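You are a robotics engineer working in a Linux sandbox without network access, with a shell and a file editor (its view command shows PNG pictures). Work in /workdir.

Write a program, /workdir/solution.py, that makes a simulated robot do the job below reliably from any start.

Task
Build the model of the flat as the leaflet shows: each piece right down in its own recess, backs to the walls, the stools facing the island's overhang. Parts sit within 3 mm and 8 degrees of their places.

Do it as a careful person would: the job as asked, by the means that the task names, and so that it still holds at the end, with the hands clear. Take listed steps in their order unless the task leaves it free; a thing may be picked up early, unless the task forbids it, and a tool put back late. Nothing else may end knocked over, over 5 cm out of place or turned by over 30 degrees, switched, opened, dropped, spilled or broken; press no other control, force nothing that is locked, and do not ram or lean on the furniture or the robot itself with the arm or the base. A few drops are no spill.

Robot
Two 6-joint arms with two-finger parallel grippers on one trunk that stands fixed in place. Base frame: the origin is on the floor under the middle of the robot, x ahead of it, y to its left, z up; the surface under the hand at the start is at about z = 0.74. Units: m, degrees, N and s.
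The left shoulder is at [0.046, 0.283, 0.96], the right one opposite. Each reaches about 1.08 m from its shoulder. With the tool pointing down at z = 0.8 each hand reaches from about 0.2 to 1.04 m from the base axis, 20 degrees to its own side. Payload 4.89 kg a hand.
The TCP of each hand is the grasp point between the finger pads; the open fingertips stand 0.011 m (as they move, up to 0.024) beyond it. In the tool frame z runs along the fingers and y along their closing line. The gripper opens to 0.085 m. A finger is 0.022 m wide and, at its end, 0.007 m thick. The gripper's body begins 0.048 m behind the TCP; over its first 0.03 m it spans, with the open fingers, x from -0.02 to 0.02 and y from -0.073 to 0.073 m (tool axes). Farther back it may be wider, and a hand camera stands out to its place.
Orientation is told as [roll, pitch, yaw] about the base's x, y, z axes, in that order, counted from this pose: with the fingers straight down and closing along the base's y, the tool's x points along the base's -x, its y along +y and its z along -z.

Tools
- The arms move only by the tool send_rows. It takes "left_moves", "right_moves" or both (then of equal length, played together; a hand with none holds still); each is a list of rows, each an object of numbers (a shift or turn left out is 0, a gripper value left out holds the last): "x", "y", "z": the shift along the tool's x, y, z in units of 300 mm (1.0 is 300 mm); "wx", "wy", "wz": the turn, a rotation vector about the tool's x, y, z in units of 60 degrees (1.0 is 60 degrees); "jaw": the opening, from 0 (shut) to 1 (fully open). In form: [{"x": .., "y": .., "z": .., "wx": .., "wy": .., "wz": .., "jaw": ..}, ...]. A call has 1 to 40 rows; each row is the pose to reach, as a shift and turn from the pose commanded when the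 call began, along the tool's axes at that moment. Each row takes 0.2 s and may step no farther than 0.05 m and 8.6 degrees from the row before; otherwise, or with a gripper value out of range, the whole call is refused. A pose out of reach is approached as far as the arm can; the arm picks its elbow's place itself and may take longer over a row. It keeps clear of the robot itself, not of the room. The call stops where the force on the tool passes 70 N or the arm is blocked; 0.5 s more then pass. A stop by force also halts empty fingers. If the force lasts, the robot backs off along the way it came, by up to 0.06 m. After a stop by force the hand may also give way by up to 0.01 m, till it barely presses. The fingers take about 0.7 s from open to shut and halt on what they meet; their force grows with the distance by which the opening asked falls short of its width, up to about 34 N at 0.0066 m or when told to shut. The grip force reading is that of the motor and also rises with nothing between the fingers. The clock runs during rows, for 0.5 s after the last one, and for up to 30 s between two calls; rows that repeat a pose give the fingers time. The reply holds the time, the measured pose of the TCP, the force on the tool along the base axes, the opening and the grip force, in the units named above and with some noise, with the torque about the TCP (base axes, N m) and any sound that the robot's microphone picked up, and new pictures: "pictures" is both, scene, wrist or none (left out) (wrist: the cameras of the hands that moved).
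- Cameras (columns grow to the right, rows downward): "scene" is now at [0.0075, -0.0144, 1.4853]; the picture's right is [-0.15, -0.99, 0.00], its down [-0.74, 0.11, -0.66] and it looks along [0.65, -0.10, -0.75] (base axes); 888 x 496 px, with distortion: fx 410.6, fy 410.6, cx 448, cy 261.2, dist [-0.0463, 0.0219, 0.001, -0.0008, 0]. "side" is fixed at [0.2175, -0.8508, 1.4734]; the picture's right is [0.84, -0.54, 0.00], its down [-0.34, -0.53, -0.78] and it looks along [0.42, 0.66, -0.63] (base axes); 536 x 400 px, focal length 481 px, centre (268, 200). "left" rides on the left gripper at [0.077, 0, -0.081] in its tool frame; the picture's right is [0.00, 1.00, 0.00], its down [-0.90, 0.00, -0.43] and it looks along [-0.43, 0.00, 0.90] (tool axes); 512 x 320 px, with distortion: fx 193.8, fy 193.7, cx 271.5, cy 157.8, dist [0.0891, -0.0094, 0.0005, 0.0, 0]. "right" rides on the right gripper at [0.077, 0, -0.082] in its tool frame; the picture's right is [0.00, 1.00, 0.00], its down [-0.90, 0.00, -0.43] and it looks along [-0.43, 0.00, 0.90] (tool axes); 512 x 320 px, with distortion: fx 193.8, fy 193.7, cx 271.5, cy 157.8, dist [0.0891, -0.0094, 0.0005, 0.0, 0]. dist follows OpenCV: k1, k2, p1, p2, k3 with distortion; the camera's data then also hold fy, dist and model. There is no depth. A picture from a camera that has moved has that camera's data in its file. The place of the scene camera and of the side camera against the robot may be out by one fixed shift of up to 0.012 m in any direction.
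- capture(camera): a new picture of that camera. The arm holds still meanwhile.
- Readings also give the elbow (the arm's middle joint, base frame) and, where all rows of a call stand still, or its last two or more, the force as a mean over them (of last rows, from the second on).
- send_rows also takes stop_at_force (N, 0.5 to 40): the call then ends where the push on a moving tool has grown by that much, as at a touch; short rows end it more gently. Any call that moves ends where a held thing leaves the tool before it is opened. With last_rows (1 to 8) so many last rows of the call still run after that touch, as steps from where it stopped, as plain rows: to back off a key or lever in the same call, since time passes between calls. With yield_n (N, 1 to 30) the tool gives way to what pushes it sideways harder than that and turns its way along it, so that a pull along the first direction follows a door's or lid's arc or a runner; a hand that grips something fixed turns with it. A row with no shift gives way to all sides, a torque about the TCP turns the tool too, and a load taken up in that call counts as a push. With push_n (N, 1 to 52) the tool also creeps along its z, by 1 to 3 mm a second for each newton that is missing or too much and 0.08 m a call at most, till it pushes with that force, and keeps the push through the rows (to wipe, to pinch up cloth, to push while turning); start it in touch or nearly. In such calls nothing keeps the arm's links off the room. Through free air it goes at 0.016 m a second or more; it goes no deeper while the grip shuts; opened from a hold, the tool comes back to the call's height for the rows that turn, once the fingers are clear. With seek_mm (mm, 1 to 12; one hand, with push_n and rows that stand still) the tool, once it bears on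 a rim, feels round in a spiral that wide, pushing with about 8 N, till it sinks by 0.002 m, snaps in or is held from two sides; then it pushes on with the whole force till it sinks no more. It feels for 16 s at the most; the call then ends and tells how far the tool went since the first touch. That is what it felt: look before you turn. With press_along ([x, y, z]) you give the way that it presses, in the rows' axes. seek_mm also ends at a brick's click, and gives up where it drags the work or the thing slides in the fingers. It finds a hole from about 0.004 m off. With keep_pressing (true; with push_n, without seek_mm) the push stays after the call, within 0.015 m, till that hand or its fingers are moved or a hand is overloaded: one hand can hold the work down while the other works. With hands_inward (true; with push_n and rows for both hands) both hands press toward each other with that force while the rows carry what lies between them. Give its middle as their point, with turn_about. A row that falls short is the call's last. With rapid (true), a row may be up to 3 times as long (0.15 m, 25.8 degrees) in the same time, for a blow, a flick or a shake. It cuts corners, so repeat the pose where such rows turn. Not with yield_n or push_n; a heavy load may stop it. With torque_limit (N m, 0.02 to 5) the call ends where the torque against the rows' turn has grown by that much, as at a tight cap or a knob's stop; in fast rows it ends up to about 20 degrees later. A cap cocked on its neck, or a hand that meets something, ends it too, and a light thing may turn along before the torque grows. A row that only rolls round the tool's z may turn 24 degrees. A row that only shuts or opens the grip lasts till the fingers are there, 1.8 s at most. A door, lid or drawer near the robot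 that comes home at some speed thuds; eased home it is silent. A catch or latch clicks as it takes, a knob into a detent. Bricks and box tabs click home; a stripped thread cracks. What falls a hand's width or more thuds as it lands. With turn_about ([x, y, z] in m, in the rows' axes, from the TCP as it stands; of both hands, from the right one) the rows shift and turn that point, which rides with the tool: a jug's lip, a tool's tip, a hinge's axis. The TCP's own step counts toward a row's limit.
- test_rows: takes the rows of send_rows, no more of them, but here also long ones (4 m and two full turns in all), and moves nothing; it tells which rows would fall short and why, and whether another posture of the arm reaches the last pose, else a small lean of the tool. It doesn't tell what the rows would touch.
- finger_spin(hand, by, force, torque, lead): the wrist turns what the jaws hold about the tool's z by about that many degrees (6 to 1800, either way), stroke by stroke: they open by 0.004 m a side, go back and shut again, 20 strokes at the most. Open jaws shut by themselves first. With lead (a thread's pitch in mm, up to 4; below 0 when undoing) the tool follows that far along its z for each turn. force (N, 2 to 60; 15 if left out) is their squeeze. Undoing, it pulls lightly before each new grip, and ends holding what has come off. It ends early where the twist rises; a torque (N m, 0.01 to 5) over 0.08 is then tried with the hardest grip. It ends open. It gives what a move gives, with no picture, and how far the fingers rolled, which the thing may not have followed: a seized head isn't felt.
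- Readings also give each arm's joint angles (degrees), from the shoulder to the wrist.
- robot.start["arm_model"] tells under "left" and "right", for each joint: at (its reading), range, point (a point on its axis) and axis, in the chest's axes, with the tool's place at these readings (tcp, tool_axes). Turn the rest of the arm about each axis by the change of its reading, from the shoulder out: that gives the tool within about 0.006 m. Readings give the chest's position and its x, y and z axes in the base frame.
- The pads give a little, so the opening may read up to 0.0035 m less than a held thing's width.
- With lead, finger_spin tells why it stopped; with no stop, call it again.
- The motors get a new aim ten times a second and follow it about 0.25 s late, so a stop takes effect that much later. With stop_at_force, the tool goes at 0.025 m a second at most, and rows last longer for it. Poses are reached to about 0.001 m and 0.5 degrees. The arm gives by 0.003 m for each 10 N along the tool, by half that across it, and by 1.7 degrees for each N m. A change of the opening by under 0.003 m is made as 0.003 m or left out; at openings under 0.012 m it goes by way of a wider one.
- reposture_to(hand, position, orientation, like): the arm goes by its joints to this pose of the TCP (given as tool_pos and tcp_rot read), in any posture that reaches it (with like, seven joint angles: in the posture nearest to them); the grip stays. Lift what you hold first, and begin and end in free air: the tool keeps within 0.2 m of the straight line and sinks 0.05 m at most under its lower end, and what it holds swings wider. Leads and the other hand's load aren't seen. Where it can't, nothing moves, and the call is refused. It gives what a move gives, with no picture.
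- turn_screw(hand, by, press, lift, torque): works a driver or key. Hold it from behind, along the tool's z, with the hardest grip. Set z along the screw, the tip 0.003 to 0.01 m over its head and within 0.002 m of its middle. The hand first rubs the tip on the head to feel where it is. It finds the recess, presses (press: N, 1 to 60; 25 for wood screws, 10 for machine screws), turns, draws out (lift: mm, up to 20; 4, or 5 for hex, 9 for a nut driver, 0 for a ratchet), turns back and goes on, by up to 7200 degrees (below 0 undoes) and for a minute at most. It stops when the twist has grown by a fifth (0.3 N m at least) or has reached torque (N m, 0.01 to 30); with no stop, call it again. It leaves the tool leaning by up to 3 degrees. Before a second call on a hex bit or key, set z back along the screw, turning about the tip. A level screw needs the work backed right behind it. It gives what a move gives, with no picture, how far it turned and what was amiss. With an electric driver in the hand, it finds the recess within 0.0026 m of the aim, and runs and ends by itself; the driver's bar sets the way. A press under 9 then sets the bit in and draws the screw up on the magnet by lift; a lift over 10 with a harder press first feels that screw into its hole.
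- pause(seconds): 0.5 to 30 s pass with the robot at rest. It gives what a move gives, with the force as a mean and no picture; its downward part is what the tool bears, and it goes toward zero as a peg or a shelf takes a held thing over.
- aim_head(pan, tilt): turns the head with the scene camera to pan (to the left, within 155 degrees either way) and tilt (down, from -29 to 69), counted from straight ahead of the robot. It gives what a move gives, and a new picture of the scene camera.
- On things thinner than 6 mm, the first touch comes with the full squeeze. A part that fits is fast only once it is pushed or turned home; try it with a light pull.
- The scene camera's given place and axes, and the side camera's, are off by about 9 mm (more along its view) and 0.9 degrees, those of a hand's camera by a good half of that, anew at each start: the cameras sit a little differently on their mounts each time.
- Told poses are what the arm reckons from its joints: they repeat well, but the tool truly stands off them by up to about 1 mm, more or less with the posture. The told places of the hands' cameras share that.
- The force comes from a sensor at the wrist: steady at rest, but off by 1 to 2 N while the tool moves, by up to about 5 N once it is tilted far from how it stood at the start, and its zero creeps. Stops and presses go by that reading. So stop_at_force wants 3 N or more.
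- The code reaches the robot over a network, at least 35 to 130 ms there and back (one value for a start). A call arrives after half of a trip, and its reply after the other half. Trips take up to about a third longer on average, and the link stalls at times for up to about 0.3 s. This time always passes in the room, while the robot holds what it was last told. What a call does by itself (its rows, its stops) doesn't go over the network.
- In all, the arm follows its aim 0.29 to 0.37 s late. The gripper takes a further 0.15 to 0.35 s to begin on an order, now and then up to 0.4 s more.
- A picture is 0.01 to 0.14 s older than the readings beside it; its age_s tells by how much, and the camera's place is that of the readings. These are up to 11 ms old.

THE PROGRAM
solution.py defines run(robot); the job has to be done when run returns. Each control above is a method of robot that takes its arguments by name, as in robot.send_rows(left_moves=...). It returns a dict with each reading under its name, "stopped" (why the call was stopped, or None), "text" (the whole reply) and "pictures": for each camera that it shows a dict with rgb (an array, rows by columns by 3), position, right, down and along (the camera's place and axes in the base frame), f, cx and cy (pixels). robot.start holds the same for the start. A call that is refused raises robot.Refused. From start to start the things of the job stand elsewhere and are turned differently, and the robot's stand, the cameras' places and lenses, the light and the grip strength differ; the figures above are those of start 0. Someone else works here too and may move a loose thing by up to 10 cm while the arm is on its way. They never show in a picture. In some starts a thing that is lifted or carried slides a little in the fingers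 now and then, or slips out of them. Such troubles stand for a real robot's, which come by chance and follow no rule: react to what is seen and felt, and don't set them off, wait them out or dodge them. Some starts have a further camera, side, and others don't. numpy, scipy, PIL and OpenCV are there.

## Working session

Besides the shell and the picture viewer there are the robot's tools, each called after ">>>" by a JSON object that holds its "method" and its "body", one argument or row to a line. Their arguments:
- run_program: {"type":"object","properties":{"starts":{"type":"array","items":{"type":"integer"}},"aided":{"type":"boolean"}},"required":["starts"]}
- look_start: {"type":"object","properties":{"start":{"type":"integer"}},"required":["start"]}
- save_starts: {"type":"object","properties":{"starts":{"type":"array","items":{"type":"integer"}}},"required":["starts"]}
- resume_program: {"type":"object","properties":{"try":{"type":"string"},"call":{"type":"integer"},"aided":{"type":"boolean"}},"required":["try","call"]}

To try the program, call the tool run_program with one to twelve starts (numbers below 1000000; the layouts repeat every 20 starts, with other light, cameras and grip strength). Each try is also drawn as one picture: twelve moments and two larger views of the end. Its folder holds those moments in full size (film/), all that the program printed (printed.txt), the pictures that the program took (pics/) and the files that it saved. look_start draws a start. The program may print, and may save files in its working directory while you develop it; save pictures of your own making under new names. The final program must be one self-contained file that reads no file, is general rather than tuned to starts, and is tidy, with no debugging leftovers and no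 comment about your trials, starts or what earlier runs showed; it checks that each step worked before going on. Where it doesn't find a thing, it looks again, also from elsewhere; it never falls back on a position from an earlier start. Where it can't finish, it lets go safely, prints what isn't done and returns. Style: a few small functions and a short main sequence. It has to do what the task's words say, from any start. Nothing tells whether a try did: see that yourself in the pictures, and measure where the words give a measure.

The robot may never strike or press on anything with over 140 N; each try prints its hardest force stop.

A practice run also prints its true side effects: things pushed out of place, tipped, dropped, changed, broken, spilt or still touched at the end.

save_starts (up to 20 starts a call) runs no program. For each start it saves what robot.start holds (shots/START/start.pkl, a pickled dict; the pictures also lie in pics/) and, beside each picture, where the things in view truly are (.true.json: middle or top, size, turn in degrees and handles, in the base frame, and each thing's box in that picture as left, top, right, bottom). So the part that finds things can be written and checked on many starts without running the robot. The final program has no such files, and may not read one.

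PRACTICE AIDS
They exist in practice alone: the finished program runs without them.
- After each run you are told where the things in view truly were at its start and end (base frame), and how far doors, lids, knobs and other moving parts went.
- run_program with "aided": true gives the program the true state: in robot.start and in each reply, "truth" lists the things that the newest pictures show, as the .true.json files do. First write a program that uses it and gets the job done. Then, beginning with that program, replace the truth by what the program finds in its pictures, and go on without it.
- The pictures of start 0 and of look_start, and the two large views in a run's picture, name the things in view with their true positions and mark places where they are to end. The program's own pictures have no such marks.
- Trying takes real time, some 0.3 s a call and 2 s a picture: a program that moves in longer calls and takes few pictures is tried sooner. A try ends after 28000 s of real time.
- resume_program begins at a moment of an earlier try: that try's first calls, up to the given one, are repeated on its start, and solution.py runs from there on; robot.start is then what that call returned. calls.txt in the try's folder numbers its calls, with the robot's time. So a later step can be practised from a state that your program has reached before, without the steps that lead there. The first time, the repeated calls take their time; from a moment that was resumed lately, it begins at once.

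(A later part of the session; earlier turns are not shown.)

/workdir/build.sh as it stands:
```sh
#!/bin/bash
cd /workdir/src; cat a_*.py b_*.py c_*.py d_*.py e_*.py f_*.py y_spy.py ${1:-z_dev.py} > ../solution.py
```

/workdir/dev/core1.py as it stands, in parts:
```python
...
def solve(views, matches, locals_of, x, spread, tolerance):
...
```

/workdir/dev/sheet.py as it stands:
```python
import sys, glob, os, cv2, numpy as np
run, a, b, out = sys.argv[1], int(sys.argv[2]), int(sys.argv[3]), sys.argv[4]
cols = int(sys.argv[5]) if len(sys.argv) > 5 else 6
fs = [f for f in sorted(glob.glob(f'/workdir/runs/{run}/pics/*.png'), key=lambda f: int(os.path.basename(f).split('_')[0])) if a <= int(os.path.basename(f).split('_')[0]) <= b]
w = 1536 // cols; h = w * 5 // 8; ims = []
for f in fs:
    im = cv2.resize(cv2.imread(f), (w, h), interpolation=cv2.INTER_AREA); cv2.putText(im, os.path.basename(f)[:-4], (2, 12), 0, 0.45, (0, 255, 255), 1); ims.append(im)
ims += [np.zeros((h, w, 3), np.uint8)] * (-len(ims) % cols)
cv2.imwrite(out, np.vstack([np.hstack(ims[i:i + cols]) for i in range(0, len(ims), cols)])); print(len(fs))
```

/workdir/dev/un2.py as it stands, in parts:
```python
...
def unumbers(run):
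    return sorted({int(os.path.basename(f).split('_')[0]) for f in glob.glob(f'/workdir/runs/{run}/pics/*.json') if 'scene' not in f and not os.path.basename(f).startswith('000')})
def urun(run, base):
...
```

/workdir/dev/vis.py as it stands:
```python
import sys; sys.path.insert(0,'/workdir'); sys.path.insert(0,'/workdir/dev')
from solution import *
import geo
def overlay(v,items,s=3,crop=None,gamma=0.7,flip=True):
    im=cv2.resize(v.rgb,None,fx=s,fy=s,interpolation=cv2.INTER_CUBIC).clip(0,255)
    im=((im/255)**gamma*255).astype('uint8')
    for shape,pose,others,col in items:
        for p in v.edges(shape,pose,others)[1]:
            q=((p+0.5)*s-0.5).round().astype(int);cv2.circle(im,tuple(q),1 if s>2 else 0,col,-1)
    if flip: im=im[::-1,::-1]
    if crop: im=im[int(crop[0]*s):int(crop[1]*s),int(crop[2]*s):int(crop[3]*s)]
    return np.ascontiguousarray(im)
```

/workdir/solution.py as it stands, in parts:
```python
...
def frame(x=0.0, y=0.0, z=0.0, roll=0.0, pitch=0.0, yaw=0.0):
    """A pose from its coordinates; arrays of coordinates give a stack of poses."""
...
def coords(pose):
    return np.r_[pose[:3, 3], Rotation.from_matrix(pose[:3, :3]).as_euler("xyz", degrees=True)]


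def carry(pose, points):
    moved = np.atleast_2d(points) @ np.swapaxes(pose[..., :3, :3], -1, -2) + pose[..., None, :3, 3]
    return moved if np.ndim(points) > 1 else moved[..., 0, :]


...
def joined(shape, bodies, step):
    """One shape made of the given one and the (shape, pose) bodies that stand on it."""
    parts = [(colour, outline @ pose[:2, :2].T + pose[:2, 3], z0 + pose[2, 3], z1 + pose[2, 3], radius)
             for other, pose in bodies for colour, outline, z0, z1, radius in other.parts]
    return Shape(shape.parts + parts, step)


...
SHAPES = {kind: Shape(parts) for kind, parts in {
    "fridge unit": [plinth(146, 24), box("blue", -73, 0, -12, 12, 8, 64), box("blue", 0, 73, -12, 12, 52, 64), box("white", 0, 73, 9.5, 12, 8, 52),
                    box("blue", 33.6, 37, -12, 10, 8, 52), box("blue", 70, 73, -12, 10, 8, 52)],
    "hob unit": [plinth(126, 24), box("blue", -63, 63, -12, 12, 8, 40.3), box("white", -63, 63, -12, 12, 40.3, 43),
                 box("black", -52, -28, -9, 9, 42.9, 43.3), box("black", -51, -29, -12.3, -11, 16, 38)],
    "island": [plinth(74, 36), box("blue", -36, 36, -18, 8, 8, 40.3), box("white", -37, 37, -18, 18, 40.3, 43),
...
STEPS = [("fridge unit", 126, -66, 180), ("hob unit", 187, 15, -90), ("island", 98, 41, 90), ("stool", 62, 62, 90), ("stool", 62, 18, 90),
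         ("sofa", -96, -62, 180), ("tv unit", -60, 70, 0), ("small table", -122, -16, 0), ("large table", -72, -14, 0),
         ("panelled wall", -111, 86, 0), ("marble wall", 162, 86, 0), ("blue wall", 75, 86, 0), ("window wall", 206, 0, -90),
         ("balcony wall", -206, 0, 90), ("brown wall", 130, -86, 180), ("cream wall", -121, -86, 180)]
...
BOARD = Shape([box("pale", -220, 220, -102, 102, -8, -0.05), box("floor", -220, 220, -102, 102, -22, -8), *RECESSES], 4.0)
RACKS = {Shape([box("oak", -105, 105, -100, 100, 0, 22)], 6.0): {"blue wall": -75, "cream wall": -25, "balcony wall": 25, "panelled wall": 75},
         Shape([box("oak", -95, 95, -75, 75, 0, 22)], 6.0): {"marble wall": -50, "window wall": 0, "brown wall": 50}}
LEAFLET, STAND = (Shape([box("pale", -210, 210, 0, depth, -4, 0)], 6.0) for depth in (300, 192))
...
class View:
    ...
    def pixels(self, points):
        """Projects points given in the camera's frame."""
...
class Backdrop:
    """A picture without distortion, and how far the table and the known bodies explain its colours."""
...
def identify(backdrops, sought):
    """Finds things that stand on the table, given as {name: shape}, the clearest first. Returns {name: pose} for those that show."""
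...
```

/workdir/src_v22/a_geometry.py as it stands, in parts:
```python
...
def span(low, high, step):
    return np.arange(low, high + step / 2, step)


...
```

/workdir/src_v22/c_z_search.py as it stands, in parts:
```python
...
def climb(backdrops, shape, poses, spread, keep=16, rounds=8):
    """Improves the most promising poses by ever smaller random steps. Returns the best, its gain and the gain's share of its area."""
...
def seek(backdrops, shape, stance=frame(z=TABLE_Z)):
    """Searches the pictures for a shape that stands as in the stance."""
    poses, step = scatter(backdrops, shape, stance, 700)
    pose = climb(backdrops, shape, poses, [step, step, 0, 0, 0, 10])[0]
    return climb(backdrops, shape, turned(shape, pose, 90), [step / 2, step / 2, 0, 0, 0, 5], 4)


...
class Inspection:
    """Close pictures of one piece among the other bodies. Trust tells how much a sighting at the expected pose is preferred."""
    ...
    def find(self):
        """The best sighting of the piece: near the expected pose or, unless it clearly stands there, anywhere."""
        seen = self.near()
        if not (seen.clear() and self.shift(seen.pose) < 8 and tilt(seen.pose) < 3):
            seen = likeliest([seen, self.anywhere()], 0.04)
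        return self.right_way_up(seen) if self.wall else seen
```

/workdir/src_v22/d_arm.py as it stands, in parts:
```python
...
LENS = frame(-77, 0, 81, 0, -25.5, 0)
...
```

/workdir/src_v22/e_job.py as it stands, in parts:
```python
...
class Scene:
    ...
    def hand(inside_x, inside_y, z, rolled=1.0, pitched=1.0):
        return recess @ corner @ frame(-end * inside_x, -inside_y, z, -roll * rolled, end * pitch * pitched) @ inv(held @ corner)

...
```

View /workdir/view/s165.png

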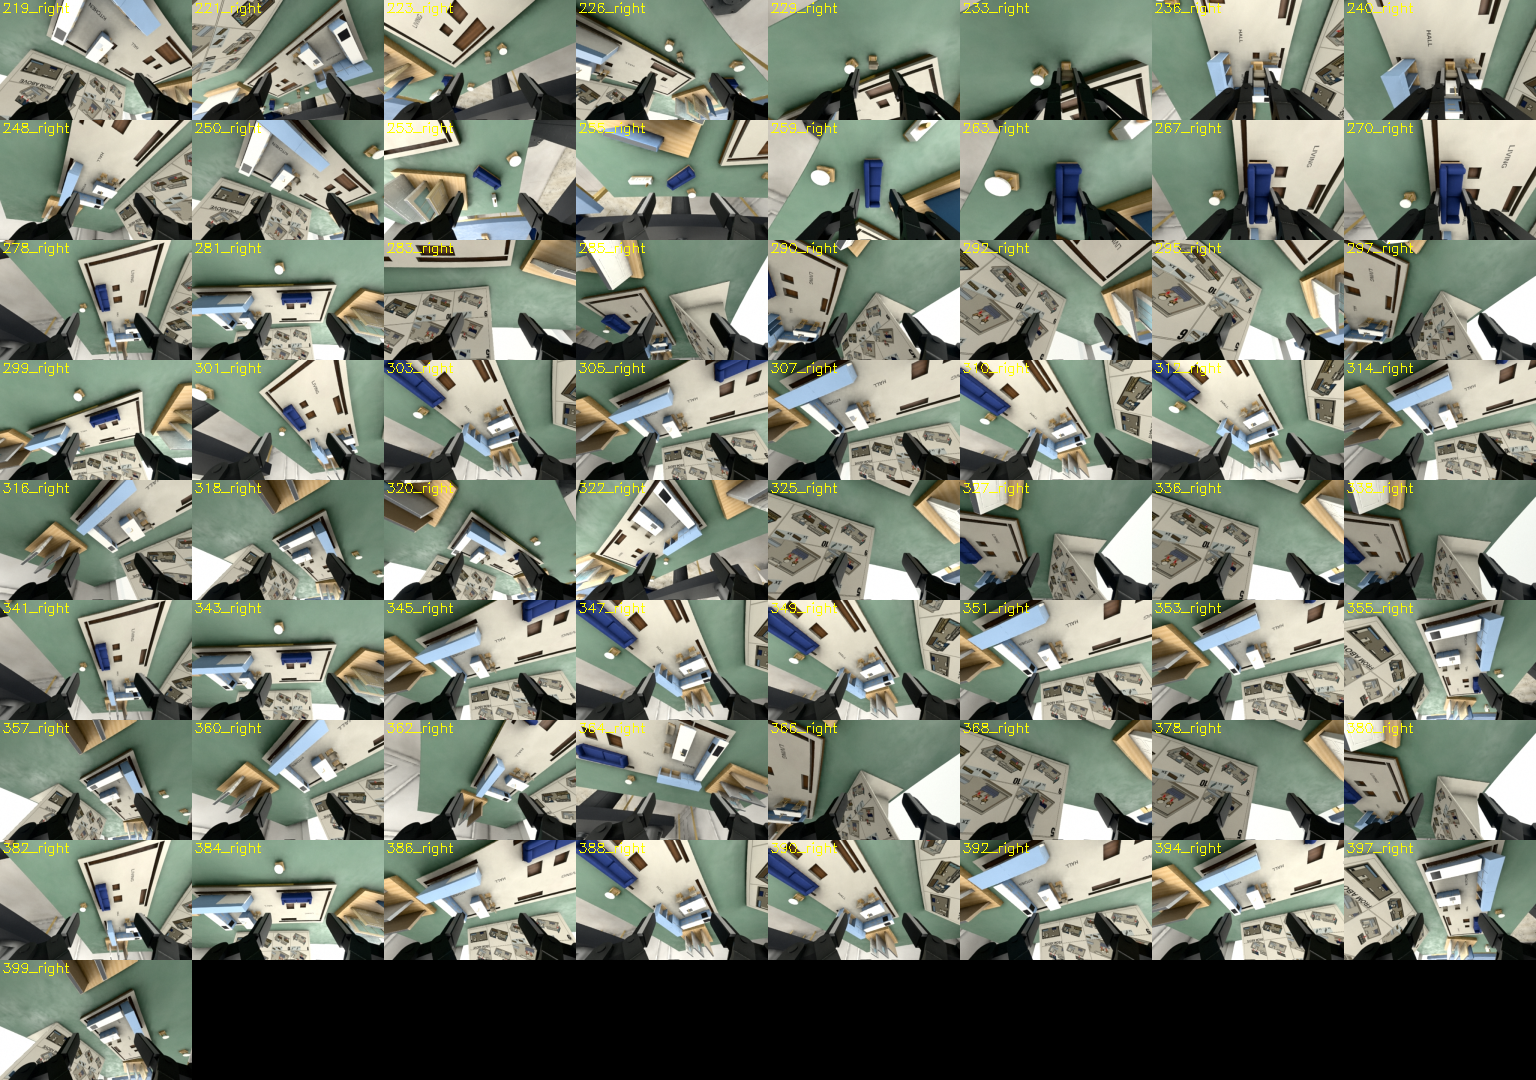

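```bash
cd /workdir; python dev/pick.py 033_start165 view/p165.png 283 285 290 292 295 297; cat dev/go; cat dev/un2.py; cat /tmp/t136.py; ls runs/033_start165/pics/*.png | xargs -n1 basename | sed 's/.png//' | sort -n | tr '\n' ' ' | cut -c1-1800; cat src/b_kit.py
```

```text
#!/bin/bash
# runs a script from stdin with the dev helpers loaded
cd /workdir; (echo "import sys; sys.path.insert(0,'/workdir/dev')"; echo "from ld import *"; cat) > /tmp/go_$$.py; python /tmp/go_$$.py "$@"; rm /tmp/go_$$.py
# views of an unaided run from its saved pictures; the mounts are fitted from its calibration pictures
import json, glob, pickle, os
from ld import *
def upic(run, k):
    f = glob.glob(f'/workdir/runs/{run}/pics/{k:03d}_*.json')[0]
    j = json.load(open(f)); j['rgb'] = cv2.imread(f[:-4] + 'png')[..., ::-1]
    return f[:-5].split('_')[-1], j
def unumbers(run):
    return sorted({int(os.path.basename(f).split('_')[0]) for f in glob.glob(f'/workdir/runs/{run}/pics/*.json') if 'scene' not in f and not os.path.basename(f).startswith('000')})
def urun(run, base):
    path = f'/workdir/runs/{run}/umounts.pkl'
    if not os.path.exists(path):
        ks, M = unumbers(run), {}
        for four in (ks[:4], ks[4:8]):
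            side = upic(run, four[0])[0]; views = [View(upic(run, k)[1]) for k in four]
            mount, b, agree = fit_mount(views, base); print(side, coords(mount).round(1), coords(b).round(1), agree)
            M[side] = mount; M['base'] = b
            for v in views: v.pose = v.told @ mount
            behind = b @ frame(*grid(span(-200, 200, 20), span(110, 330, 20), [TABLE_Z + 4 - BASE_Z], [LEAFLET_SLOPE], [0], [0]).T)
            M['leaflet'] = fit_leaflet(views, climb([Backdrop(v, [(BOARD, b)]) for v in views], LEAFLET, behind, [10, 10, 0, 0, 0, 0])[0], [(BOARD, b)])
        pickle.dump(M, open(path, 'wb'))
    M = pickle.load(open(path, 'rb')); C = pickle.load(open('/workdir/runs/023_start56/mounts.pkl', 'rb'))[2]
    def view(k, width=85):
        side, j = upic(run, k); v = View(j, M[side]); v.hand = v.told @ inv(C[side]); v.covers = [(Shape(hand_parts(width), 50), v.hand)]
        return v
    return view, M
from un2 import *
np.set_printoptions(suppress=True, precision=1, linewidth=200)
view,M=urun('030_start136', None)
base,leaf=M['base'],M['leaflet']
seats=[(SHAPES[k], base@frame(x,y,-8,0,0,yaw)) for k,x,y,yaw in STEPS[:14]]
r0,r1=RACKS
fixed=seats+[(LEAFLET,leaf),(STAND,leaf@frame(roll=-60)),(BOARD,base)]
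rack=frame(539.2,-464.3,740,0,0,-89.4); left=frame(555.4,285.2,740,0,0,-96); cream=(SHAPES['cream wall'],left@frame(0,-25,12))
others=fixed+[(r1,rack),(r0,left),cream]
sh=SHAPES['brown wall']
def show(n,s): print(n,coords(inv(rack)@s.pose),f'm{s.match:.2f} a{s.agree:.2f} g{s.gain/(s.area+1):.2f} area {s.area}')
for _ in range(4):
    ins=Inspection([view(777),view(779)],sh,others,rack@frame(0,50,30)); show('find',ins.find())
vs=[view(k) for k in unumbers('030_start136') if 785<k<820]
for _ in range(2):
    t=time.time(); solution.note=print
    found=identify([Backdrop(v,fixed) for v in vs],{'brown':sh,'r0':joined(r0,[(cream[0],frame(0,-25,12))],6.),'r1':r1}); solution.note=lambda *a:None
    print({k:coords(p)[[0,1,5]] for k,p in found.items()})
    show('sweep',Inspection(vs,sh,fixed+[(r1,found['r1']),(r0,found['r0']),(cream[0],found['r0']@frame(0,-25,12))]).anywhere()); print(time.time()-t)
for ks in ((822,824),(884,886)): show('at cream',Inspection([view(k) for k in ks],sh,others,cream[1]).find())
000_left 000_right 000_scene 000_side 006_scene 010_left 012_left 015_left 017_left 021_right 024_right 026_right 029_right 032_right 034_right 037_right 039_right 042_right 044_right 047_right 049_right 052_right 054_right 057_right 061_left 063_left 066_left 070_right 073_right 076_right 081_right 085_right 089_right 099_right 101_right 104_right 106_right 110_right 114_right 118_right 121_right 130_right 133_right 135_right 137_right 142_right 145_right 148_right 150_right 152_right 155_right 157_right 159_right 161_right 164_right 166_right 169_right 174_right 177_right 180_right 189_right 191_right 194_right 196_right 199_right 203_right 207_right 210_right 219_right 221_right 223_right 226_right 229_right 233_right 236_right 240_right 248_right 250_right 253_right 255_right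 259_right 263_right 267_right 270_right 278_right 281_right 283_right 285_right 290_right 292_right 295_right 297_right 299_right 301_right 303_right 305_right 307_right 310_right 312_right 314_right 316_right 318_right 320_right 322_right 325_right 327_right 336_right 338_right 341_right 343_right 345_right 347_right 349_right 351_right 353_right 355_right 357_right 360_right 362_right 364_right 366_right 368_right 378_right 380_right 382_right 384_right 386_right 388_right 390_right 392_right 394_right 397_right 399_right 401_right 403_right 405_right 407_right 409_right 422_right 424_right 426_right 428_right 430_right 433_right 435_right 437_right 439_right 441_right 443_right 445_right 448_left 450_left 452_left 456_right 458_right 460_right 462_right 464_right 466_right 468_right 470_right 472_right 474_right 477_right 479_right 481_right 483_right 485_right 487_right 490_right 494_right 498_right 501_right 510_right 512_right 514_right 516_right 519_right 523_right 526_right 529_right 53
# ---------------------------------------------------------------- the kit and its leaflet

# Colours against the table's, in logarithms: red over green, blue over green and brightness; then how far the first two vary and shade lowers the third.
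COLOURS = {"green": (0, 0, 0.1, 0.045, 0.04, 0.9), "pale": (0.21, 0.05, 0.5, 0.035, 0.045, 0.55), "white": (0.19, 0.09, 0.65, 0.04, 0.05, 0.6),
           "blue": (0, 0.28, 0.4, 0.08, 0.06, 0.6), "slate": (-0.15, 0.39, 0.1, 0.15, 0.07, 0.75), "navy": (-0.2, 0.8, -0.6, 0.2, 0.16, 0.8),
           "wood": (0.35, -0.22, 0.2, 0.055, 0.13, 0.7), "taupe": (0.25, -0.02, 0.15, 0.04, 0.055, 0.55), "grey": (0.17, 0.14, 0, 0.035, 0.04, 0.3),
           "black": (0.18, 0.12, -1, 0.1, 0.1, 0.8), "cream": (0.26, -0.1, 0.4, 0.045, 0.08, 0.7), "tan": (0.33, -0.13, 0.2, 0.07, 0.12, 0.8),
           "floor": (0.38, -0.15, -0.5, 0.12, 0.22, 0.8), "glass": (-0.02, 0.14, 0.35, 0.07, 0.07, 0.6), "oak": (0.36, -0.17, 0.35, 0.075, 0.045, 1.0)}


def plinth(length, width):
    return box("wood", -length / 2, length / 2, -width / 2, width / 2, 0, 8)


def legs(half, top):
    return [box("wood", x - 1, x + 1, y - 1, y + 1, 8, top, 0.99) for x in (-half, half) for y in (-half, half)]


def wall(colour, length, *panes):
    glass = [box("glass", -half, half, -4.1, 4.1, low, high) for half, low, high in panes]
    return [box(colour, -length / 2, length / 2, -4, 4, 0, 80), box("grey", 1 - length / 2, length / 2 - 1, -3, 3, 79.8, 80.1), *glass]


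# A piece's origin is under its middle, x runs along it and its front faces -y.
SHAPES = {kind: Shape(parts) for kind, parts in {
    "fridge unit": [plinth(146, 24), box("blue", -73, 0, -12, 12, 8, 64), box("blue", 0, 73, -12, 12, 52, 64), box("white", 0, 73, 9.5, 12, 8, 52),
                    box("blue", 33.6, 37, -12, 10, 8, 52), box("blue", 70, 73, -12, 10, 8, 52)],
    "hob unit": [plinth(126, 24), box("blue", -63, 63, -12, 12, 8, 40.3), box("white", -63, 63, -12, 12, 40.3, 43),
                 box("black", -52, -28, -9, 9, 42.9, 43.3), box("black", -51, -29, -12.3, -11, 16, 38)],
    "island": [plinth(74, 36), box("blue", -36, 36, -18, 8, 8, 40.3), box("white", -37, 37, -18, 18, 40.3, 43),
               box("grey", -21.7, -3.9, -15.3, -2.2, 42.9, 43.3), box("wood", -13, -11, 0, 2, 43, 57, 0.99)],
    "stool": [plinth(18, 18), box("taupe", -8.8, 8.8, -8.8, 8.8, 28, 35, 2), box("taupe", -8.8, 8.8, 5, 9, 34, 44, 1.5), *legs(6, 28)],
    "sofa": [plinth(98, 32), box("navy", -49, 49, -16, 16, 8, 21, 1.5), box("navy", -49, 49, 7, 16, 21, 36, 3), box("navy", -49, -41, -16, 7, 21, 35, 3),
             box("navy", 41, 49, -16, 7, 21, 35, 3), box("navy", -40, 40, -14.5, 7, 21, 25.5, 2)],
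    "tv unit": [plinth(70, 16), box("white", -35, 35, -8, 8, 8, 27), box("wood", -28, -22, 0, 6, 27, 43, 2.9)],
    "small table": [plinth(22, 22), disc("white", 11, 26, 29), *legs(6, 26)],
    "large table": [plinth(30, 30), disc("white", 15, 22, 25), *legs(8.7, 22)],
    "panelled wall": wall("white", 198), "marble wall": wall("white", 96, (16, 49, 67)), "blue wall": wall("slate", 70),
    "window wall": wall("white", 158, (20, 49, 72)), "balcony wall": wall("white", 158, (62, 20, 71)),
    "brown wall": wall("tan", 160), "cream wall": wall("cream", 178),
}.items()}
for kind, shape in SHAPES.items():
    if kind.endswith("wall"):
        shape.edges = shape.edges[shape.edges[:, 2] != 80]  # the rim round the cap is too thin to measure by
CAP = Shape([box("grey", -30, 30, -1.5, 1.5, 79.8, 80.1)])
SIZE = {kind: shape.bounds[0, 1, :2] * 2 for kind, shape in SHAPES.items()}

# The leaflet's steps in order: each piece with the middle of its recess on the base and its turn there.
STEPS = [("fridge unit", 126, -66, 180), ("hob unit", 187, 15, -90), ("island", 98, 41, 90), ("stool", 62, 62, 90), ("stool", 62, 18, 90),
         ("sofa", -96, -62, 180), ("tv unit", -60, 70, 0), ("small table", -122, -16, 0), ("large table", -72, -14, 0),
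         ("panelled wall", -111, 86, 0), ("marble wall", 162, 86, 0), ("blue wall", 75, 86, 0), ("window wall", 206, 0, -90),
         ("balcony wall", -206, 0, 90), ("brown wall", 130, -86, 180), ("cream wall", -121, -86, 180)]

# Ways to take a piece from above: the turn of the hand against the piece and the height of the fingertips over its foot.
GRIPS = {"fridge unit": [(0, 40)], "hob unit": [(0, 20)], "island": [(0, 20), (90, 24)], "stool": [(90, 20)], "sofa": [(0, 12)],
         "tv unit": [(0, 12), (90, 12)], "small table": [(0, 13)], "large table": [(0, 12)], "brown wall": [(0, 65.5)]}
TABLE_Z, BASE_Z, RACKED_Z, RECESS_DEPTH = 740.0, 762.0, 752.0, 8.0


def is_wall(kind):
    return kind.endswith("wall")


def is_table(kind):
    return kind.endswith("table")


def like_turns(kind):
    """The turns about the upright after which a piece is the same again."""
    return (0, 180) if is_wall(kind) else (0, 90, 180, 270) if is_table(kind) else (0,)


def recess(kind, x, y, yaw):
    a, b = (SIZE[kind][::-1] if yaw % 180 else SIZE[kind]) / 2 + 0.4
    return box("floor", x - a, x + a, y - b, y + b, -0.4, 0)


RECESSES = [recess(*step) for step in STEPS]
BASE = Shape([box("pale", -220, 220, -102, 102, -0.45, -0.05), *RECESSES], 4.0)
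BOARD = Shape([box("pale", -220, 220, -102, 102, -8, -0.05), box("floor", -220, 220, -102, 102, -22, -8), *RECESSES], 4.0)
RACKS = {Shape([box("oak", -105, 105, -100, 100, 0, 22)], 6.0): {"blue wall": -75, "cream wall": -25, "balcony wall": 25, "panelled wall": 75},
         Shape([box("oak", -95, 95, -75, 75, 0, 22)], 6.0): {"marble wall": -50, "window wall": 0, "brown wall": 50}}
LEAFLET, STAND = (Shape([box("pale", -210, 210, 0, depth, -4, 0)], 6.0) for depth in (300, 192))
LEAFLET_SLOPE = 60.0


def tip_depth(width):
    """How far the fingertips stand beyond the grasp point."""
    return np.sqrt(57.15 ** 2 - (width / 2 - 5.3) ** 2) - 32.4


def hand_parts(width):
    """The fingers and palm in the hand's frame: z points to the wrist, y along the closing line, the camera is at -x."""
    gap, tip = width / 2, -tip_depth(width)
    parts = [box("black", -20, 20, -45, 45, 57, 80)]
    for y0, y1, x, z0, z1 in ((gap, gap + 7, 11, 0, 38), (gap + 6, gap + 13, 7, 2, 36), (gap + 2, gap + 20, 19, 37, 62), (gap / 2 + 6, gap / 2 + 52, 19, 60, 95)):
        parts += [box("black", -x, x, y0, y1, tip + z0, tip + z1), box("black", -x, x, -y1, -y0, tip + z0, tip + z1)]
    return parts


CAMERA_AND_WRIST = [box("black", -112, -40, -45, 45, 64, 130), box("black", -45, 55, -45, 45, 64, 180), box("black", -60, 60, -60, 60, 180, 300)]


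def hand_cloud(width):
    """Points that fill the hand with its camera and wrist."""
    return np.vstack([cloud(bounds(hand_parts(width)), 11), cloud(bounds(CAMERA_AND_WRIST), 24)])
```

View /workdir/view/p165.png

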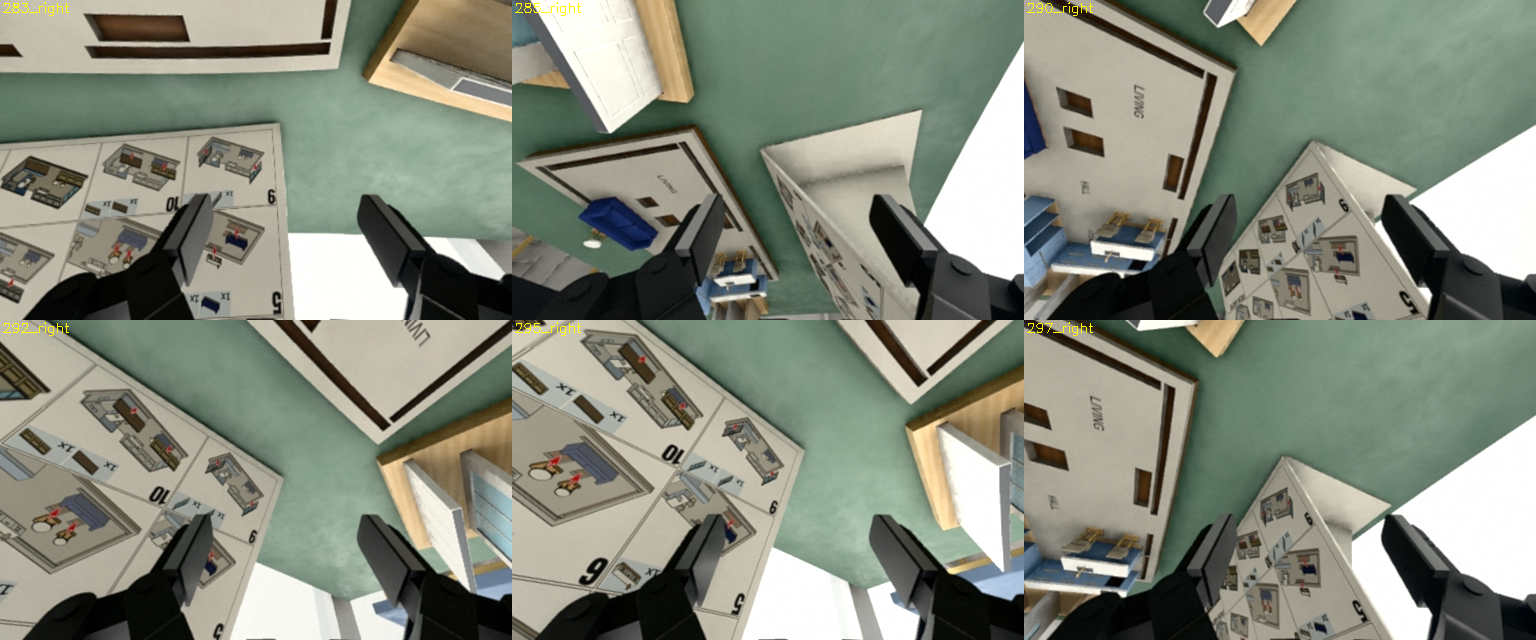

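```bash
cd /workdir; cp solution.py /tmp/clean_v4.py; cat dev/ld.py | head -30; ./build.sh; cat > /tmp/t165.py <<'EOF'
from un2 import *
np.set_printoptions(suppress=True, precision=1, linewidth=200)
view,M=urun('033_start165', None)
base,leaf=M['base'],M['leaflet']
print(coords(base), coords(inv(base)@leaf))
seats=[(SHAPES[k], base@frame(x,y,-8,0,0,yaw)) for k,x,y,yaw in STEPS]
paper=[(LEAFLET,leaf),(STAND,leaf@frame(roll=-60))]
ims=[]
for k in (283,285,290,292,297,327,338,366,380):
    v=view(k); im=np.uint8(v.rgb[...,::-1]).copy()
    for sh,p in paper:
        at=carry(p,np.vstack([np.c_[np.linspace(-210,210,60),np.full(60,y),np.zeros(60)] for y in (0,sh.high[1])]+[np.c_[np.full(60,x),np.linspace(0,sh.high[1],60),np.zeros(60)] for x in (-210,210)]))
        loc=carry(inv(v.pose),at); loc=loc[loc[:,2]>30]
        for u in v.pixels(loc): cv2.circle(im,tuple(int(round(t)) for t in u),1,(0,0,255) if sh is LEAFLET else (255,0,0),-1)
    ims.append(im)
cv2.imwrite('/workdir/view/o165.png',np.vstack([np.hstack(ims[i:i+3]) for i in (0,3,6)]))
r0,r1=RACKS
loaded=lambda r: joined(r,[(SHAPES[k],frame(0,y,12)) for k,y in RACKS[r].items()],6.)
for ks,n in (([32,34,37,39,42,44,47,49,52,54,57,61,63,66],0),):
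    vs=[view(k) for k in ks]
    sought={f'{i}{k}':SHAPES[k] for i,(k,*_) in enumerate(STEPS[:9]) if i>=n}|{'r0':loaded(r0),'r1':loaded(r1)}
    found=identify([Backdrop(v,paper+[(BOARD,base)]+seats[:n]) for v in vs],sought)
    print({k:coords(p)[[0,1,5]].round() for k,p in found.items()})
for k in unumbers('033_start165'):
    if 129<k<200 or 282<k<298:
        v=view(k); print(k, coords(v.hand).round())
EOF
time dev/go < /tmp/t165.py; cp /tmp/clean_v4.py /tmp/x; cp solution.py /tmp/dev_v4.py
```

```text
import sys; sys.path.insert(0,'/workdir/dev')
from vis import *
import pickle,re,time,os,solution
NAMED={**SHAPES,'board':BOARD,'leaflet':LEAFLET,'stand':STAND,**dict(zip(('rack0','rack1'),RACKS))}
def stream(path):
    f=open(path,'rb'); out=[]
    while True:
        try: out.append(pickle.load(f))
        except Exception: return out
def load(run):
    d=f'/workdir/runs/{run}/'
    L=pickle.load(open(d+'log.pkl','rb')) if os.path.exists(d+'log.pkl') else stream(d+'log.pks'); E=pickle.load(open(d+'events.pkl','rb'))
    if os.path.exists(d+'mounts.pkl'): M,B,C=pickle.load(open(d+'mounts.pkl','rb'))
    else:
        M={};C={};B={};pic=0
        for l in open(d+'notes.txt'):
            w=l.split()
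            if w[0]=='pic': pic=int(w[1])
            a=[np.array(x.split(),float) for x in re.findall(r'\[(.*?)\]',l)] if w[1] in('mount','align') else None
            if w[1]=='mount': M[w[2]],B[w[2]],_=fit_mount([View(L[i]['pic']) for i in range(pic-3,pic+1)],frame(*a[1]))
            if w[1]=='align': C[w[2]]=frame(*a[0])
        pickle.dump((M,B,C),open(d+'mounts.pkl','wb'))
    def view(i):
        e=L[i]; sd=e['cam']; v=View(e['pic'],M.get(sd,np.eye(4)))
        if sd in C:
            v.hand=v.told@inv(C[sd]); v.covers=[(Shape(hand_parts(e['state'][sd+'_gripper_width']*1000),50),v.hand)]
        return v
    for e in E: e['others']=[(NAMED[n],p) for n,p in e['others']]
    return L,view,E,B
def crop(v,point,items,half=(45,70),s=4,gamma=0.7):Traceback (most recent call last):
  File "/tmp/go_6809.py", line 5, in <module>
    view,M=urun('033_start165', None)
           ~~~~^^^^^^^^^^^^^^^^^^^^^^
  File "/workdir/dev/un2.py", line 16, in urun
    mount, b, agree = fit_mount(views, base); print(side, coords(mount).round(1), coords(b).round(1), agree)
                      ~~~~~~~~~^^^^^^^^^^^^^
  File "/workdir/solution.py", line 601, in fit_mount
    pose = climb([Backdrop(view)], BOARD, base @ frame(*grid(span(-40, 40, 8), span(-40, 40, 8), [-8, 0, 8], [0], [0], [-3, 0, 3]).T), [4, 4, 4, 0.5, 0.5, 1], rounds=12)[0]
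                                          ~~~~~^~~~~~~~~~~~~~~~~~~~~~~~~~~~~~~~~~~~~~~~~~~~~~~~~~~~~~~~~~~~~~~~~~~~~~~~~~~~~~~~~~~~~~
ValueError: matmul: Input operand 0 does not have enough dimensions (has 0, gufunc core with signature (n?,k),(k,m?)->(n?,m?) requires 1)

real	0m0.733s
user	0m0.733s
sys	0m0.143s
```

View /workdir/view/o165.png

```text
The path /workdir/view/o165.png does not exist. Please provide a valid path.
```

```bash
cd /workdir; sed -i "s/urun('033_start165', None)/urun('033_start165', frame(624,-309,762,0,0,-88))/" /tmp/t165.py; time dev/go < /tmp/t165.py
```

```text
left [-5.5 -0.1 -2.5 -0.4  0.1  0.3] [ 623.4 -308.3  761.8    0.     0.   -87.6] 0.8305511886863244
right [-8.2  1.8  1.8 -0.2  0.4 -0.2] [ 625.  -307.9  761.7    0.     0.   -87.6] 0.9322727736918945
[ 625.  -307.9  761.7    0.     0.   -87.6] [ 45.4 176.5 -16.5  60.   -0.4   4.2]
{'r0': array([ 662.,   77., -106.]), 'r1': array([ 582., -688.,  -92.]), '0fridge unit': array([ 428., -644.,  -56.]), '1hob unit': array([ 432., -434.,  -37.]), '5sofa': array([464.,  23., 130.]), '2island': array([ 397., -314.,  119.]), '7small table': array([ 467., -262.,   98.]), '6tv unit': array([452., 157.,  91.]), '8large table': array([379., -27., -58.]), '3stool': array([ 476., -212.,   66.]), '4stool': array([ 429., -136.,  -12.])}
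130 [ 701. -449.  913.    0.  -14. -140.]
133 [ 594. -451.  914.   -0.  -14.  -40.]
135 [ 340. -293.  896.    0.  -14.  -20.]
137 [ 429. -261.  896.    0.  -14. -120.]
142 [ 398. -314.  831.   -0.    0.  119.]
145 [ 410. -374.  896.    0.  -14.  100.]
148 [ 336. -313.  896.    0.  -14.   -0.]
150 [ 370. -385.  896.   -0.  -14.  -20.]
152 [ 457. -353.  896.   -0.  -14. -120.]
155 [ 700. -450.  913.    0.  -14. -140.]
157 [ 594. -450.  914.    0.  -14.  -40.]
159 [ 528. -375.  928.   -0.  -14.  -60.]
161 [ 633. -412.  927.   -0.  -14. -160.]
164 [ 457. -353.  898.    0.  -14. -120.]
166 [ 369. -386.  898.   -0.  -14.  -20.]
169 [ 427. -405.  831.   -0.    0.  119.]
174 [ 426. -405.  783.    0.   -0.  119.]
177 [ 670. -406.  825.   -0.   -0.    2.]
180 [ 671. -404.  819.    0.   -0.    3.]
189 [ 614. -383.  911.    0.  -14.  -20.]
191 [ 702. -352.  909.   -0.  -14. -120.]
194 [422. -84. 886.  -0. -14. -80.]
196 [ 382. -154.  885.    0.  -14.   20.]
199 [ 431. -136.  818.   -0.   -0.   81.]
283 [ 758. -134.  889.   -0.  -14.    0.]
285 [ 830.  -77.  888.    0.  -14. -100.]
290 [790. -83. 889.   0. -14. -60.]
292 [ 774. -175.  888.   -0.  -14.   40.]
295 [ 809. -159.  899.    0.  -14.   40.]
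297 [825. -68. 894.   0. -14. -60.]
real	0m20.110s
user	0m24.179s
sys	0m0.630s
```

View /workdir/view/o165.png

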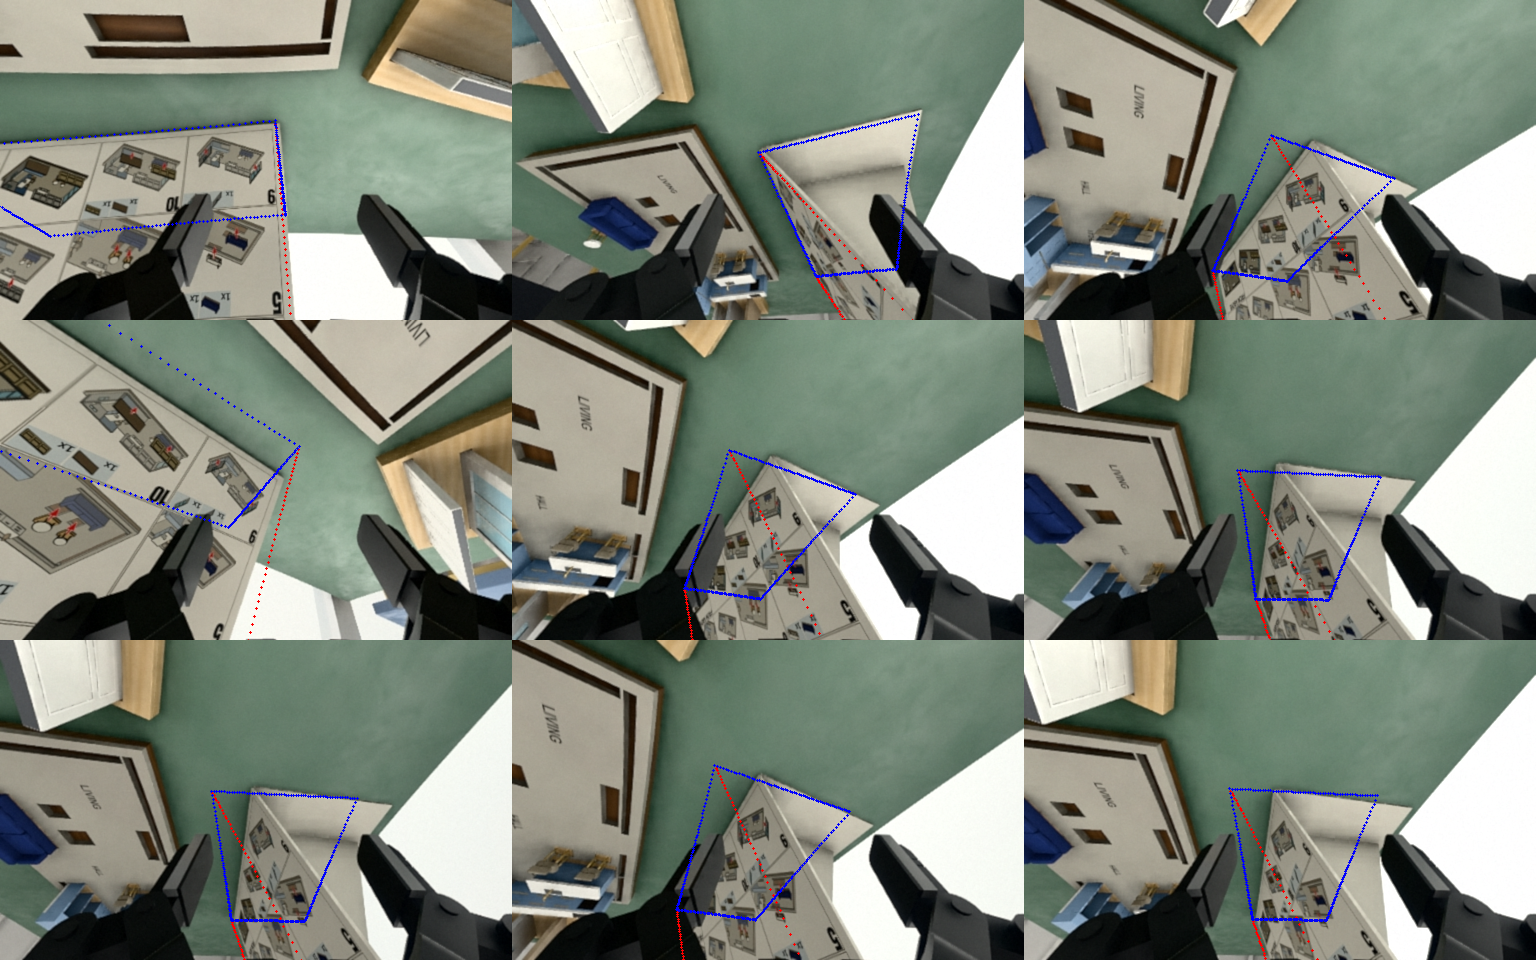

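```bash
cd /workdir; sed -n 278,292p runs/033_start165/calls.txt; cat > /tmp/t165b.py <<'EOF'
from un2 import *
np.set_printoptions(suppress=True, precision=1, linewidth=200)
view,M=urun('033_start165', None)
base,leaf=M['base'],M['leaflet']
seats=[(SHAPES[k], base@frame(x,y,-8,0,0,yaw)) for k,x,y,yaw in STEPS]
paper=[(LEAFLET,leaf),(STAND,leaf@frame(roll=-60))]
def mid(a,b):
    A=np.zeros((3,3));B=np.zeros(3)
    for k in (a,b):
        p=view(k).hand@LENS; d=p[:3,2]; P=np.eye(3)-np.outer(d,d); A+=P; B+=P@p[:3,3]
    return np.linalg.solve(A,B)
for a,b in ((283,285),(290,292),(295,297),(325,327),(366,368)): print(a,b,mid(a,b), carry(inv(paper[1][1]),mid(a,b)))
r0,r1=RACKS
loaded=lambda r: joined(r,[(SHAPES[k],frame(0,y,12)) for k,y in RACKS[r].items()],6.)
racks=[(loaded(r0),frame(662,77,740,0,0,-106)),(loaded(r1),frame(582,-688,740,0,0,-92))]
sh=SHAPES['tv unit']
def show(n,s): print(n,coords(s.pose),carry(inv(paper[1][1])@s.pose,sh.middle),f'm{s.match:.2f} a{s.agree:.2f} g{s.gain/(s.area+1):.2f} area {s.area}')
for a,b in ((283,285),(295,297),(325,327)):
  m=mid(a,b)
  for yaw in (0,90):
    show(a,Inspection([view(a),view(b)],sh,paper+racks+[(BOARD,base)]+seats[:6],frame(m[0],m[1],740,0,0,yaw)).find())
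vs=[view(k) for k in [32,34,37,39,42,44,47,49,52,54,57,61,63,66]]
bd=[Backdrop(v,paper+[(BOARD,base)]) for v in vs]
for i in range(6):
    p,g,s=seek(bd,sh); print('seek',coords(p).round(),g,s)
m=mid(283,285)
p,g,s=climb(bd,sh,frame(m[0],m[1],740,0,0,span(0,350,10)),[4,4,0,0,0,10]); print('phantom',coords(p).round(),g,s)
EOF
time dev/go < /tmp/t165b.py; python dev/sheet.py 033_start165 32 66 view/s165b.png 4
```

```text
278 564.5 s capture
279 568.8 s send_rows
280 568.9 s capture
281 574.9 s send_rows
282 575.0 s capture
283 579.2 s send_rows
284 579.3 s capture
285 588.0 s send_rows
286 588.8 s send_rows
287 592.9 s send_rows
288 594.0 s send_rows
289 594.9 s send_rows
290 595.8 s send_rows
291 597.2 s send_rows
292 600.7 s send_rows
283 285 [ 819.6 -134.9  760.9] [-207.5   40.6   16.9]
290 292 [ 821.1 -135.8  759.6] [-206.4   42.    15.6]
295 297 [ 855.8 -118.8  768.3] [-219.2   78.5   24.4]
325 327 [ 859.2 -116.9  761.9] [-220.7   82.    18. ]
366 368 [ 872.2 -122.7  759.2] [-213.5   94.2   15.3]
283 [1020.5  -86.8  769.9   44.     2.4  -87.8] [-232.3  230.8   41.5] m0.85 a0.52 g0.85 area 1159
283 [1019.8  -98.7  770.5   43.9    0.5  -89.7] [-221.6  228.9   42.1] m0.82 a0.52 g0.81 area 1210
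295 [1009.5    9.4  773.    52.2   -9.9 -102.7] [-336.4  230.7   42.8] m0.93 a0.52 g0.93 area 700
295 [1006.7   13.6  775.3   52.2   10.   -77.6] [-329.1  227.    45.1] m0.94 a0.55 g0.93 area 720
325 [1029.6  -18.1  783.  -180.     0.   -89.2] [-299.2  262.8   18.1] m0.85 a0.11 g0.79 area 1108
325 [1007.4 -152.   748.   -90.     0.    87.9] [-172.1  204.     3.8] m0.79 a0.30 g0.75 area 964
seek [726.  -4. 740.   0.   0.  91.] 1858.4626465468202 0.4496976412999328
seek [725.  -4. 740.   0.   0.  92.] 1855.9770087491884 0.45149774078075255
seek [725.  -4. 740.   0.   0.  92.] 1856.6809681464222 0.4519623603180256
seek [726.  -4. 740.   0.   0.  91.] 1859.8336843338702 0.4499739311355135
seek [725.  -6. 740.   0.   0.  91.] 1854.1508392176734 0.4513869412941772
seek [725.  -4. 740.   0.   0.  91.] 1855.319838167648 0.45173043320630024
phantom [ 820. -135.  740.    0.    0. -174.] 89.9166453991615 0.044884934753640596
14
real	0m18.866s
user	0m23.955s
sys	0m0.387s
```

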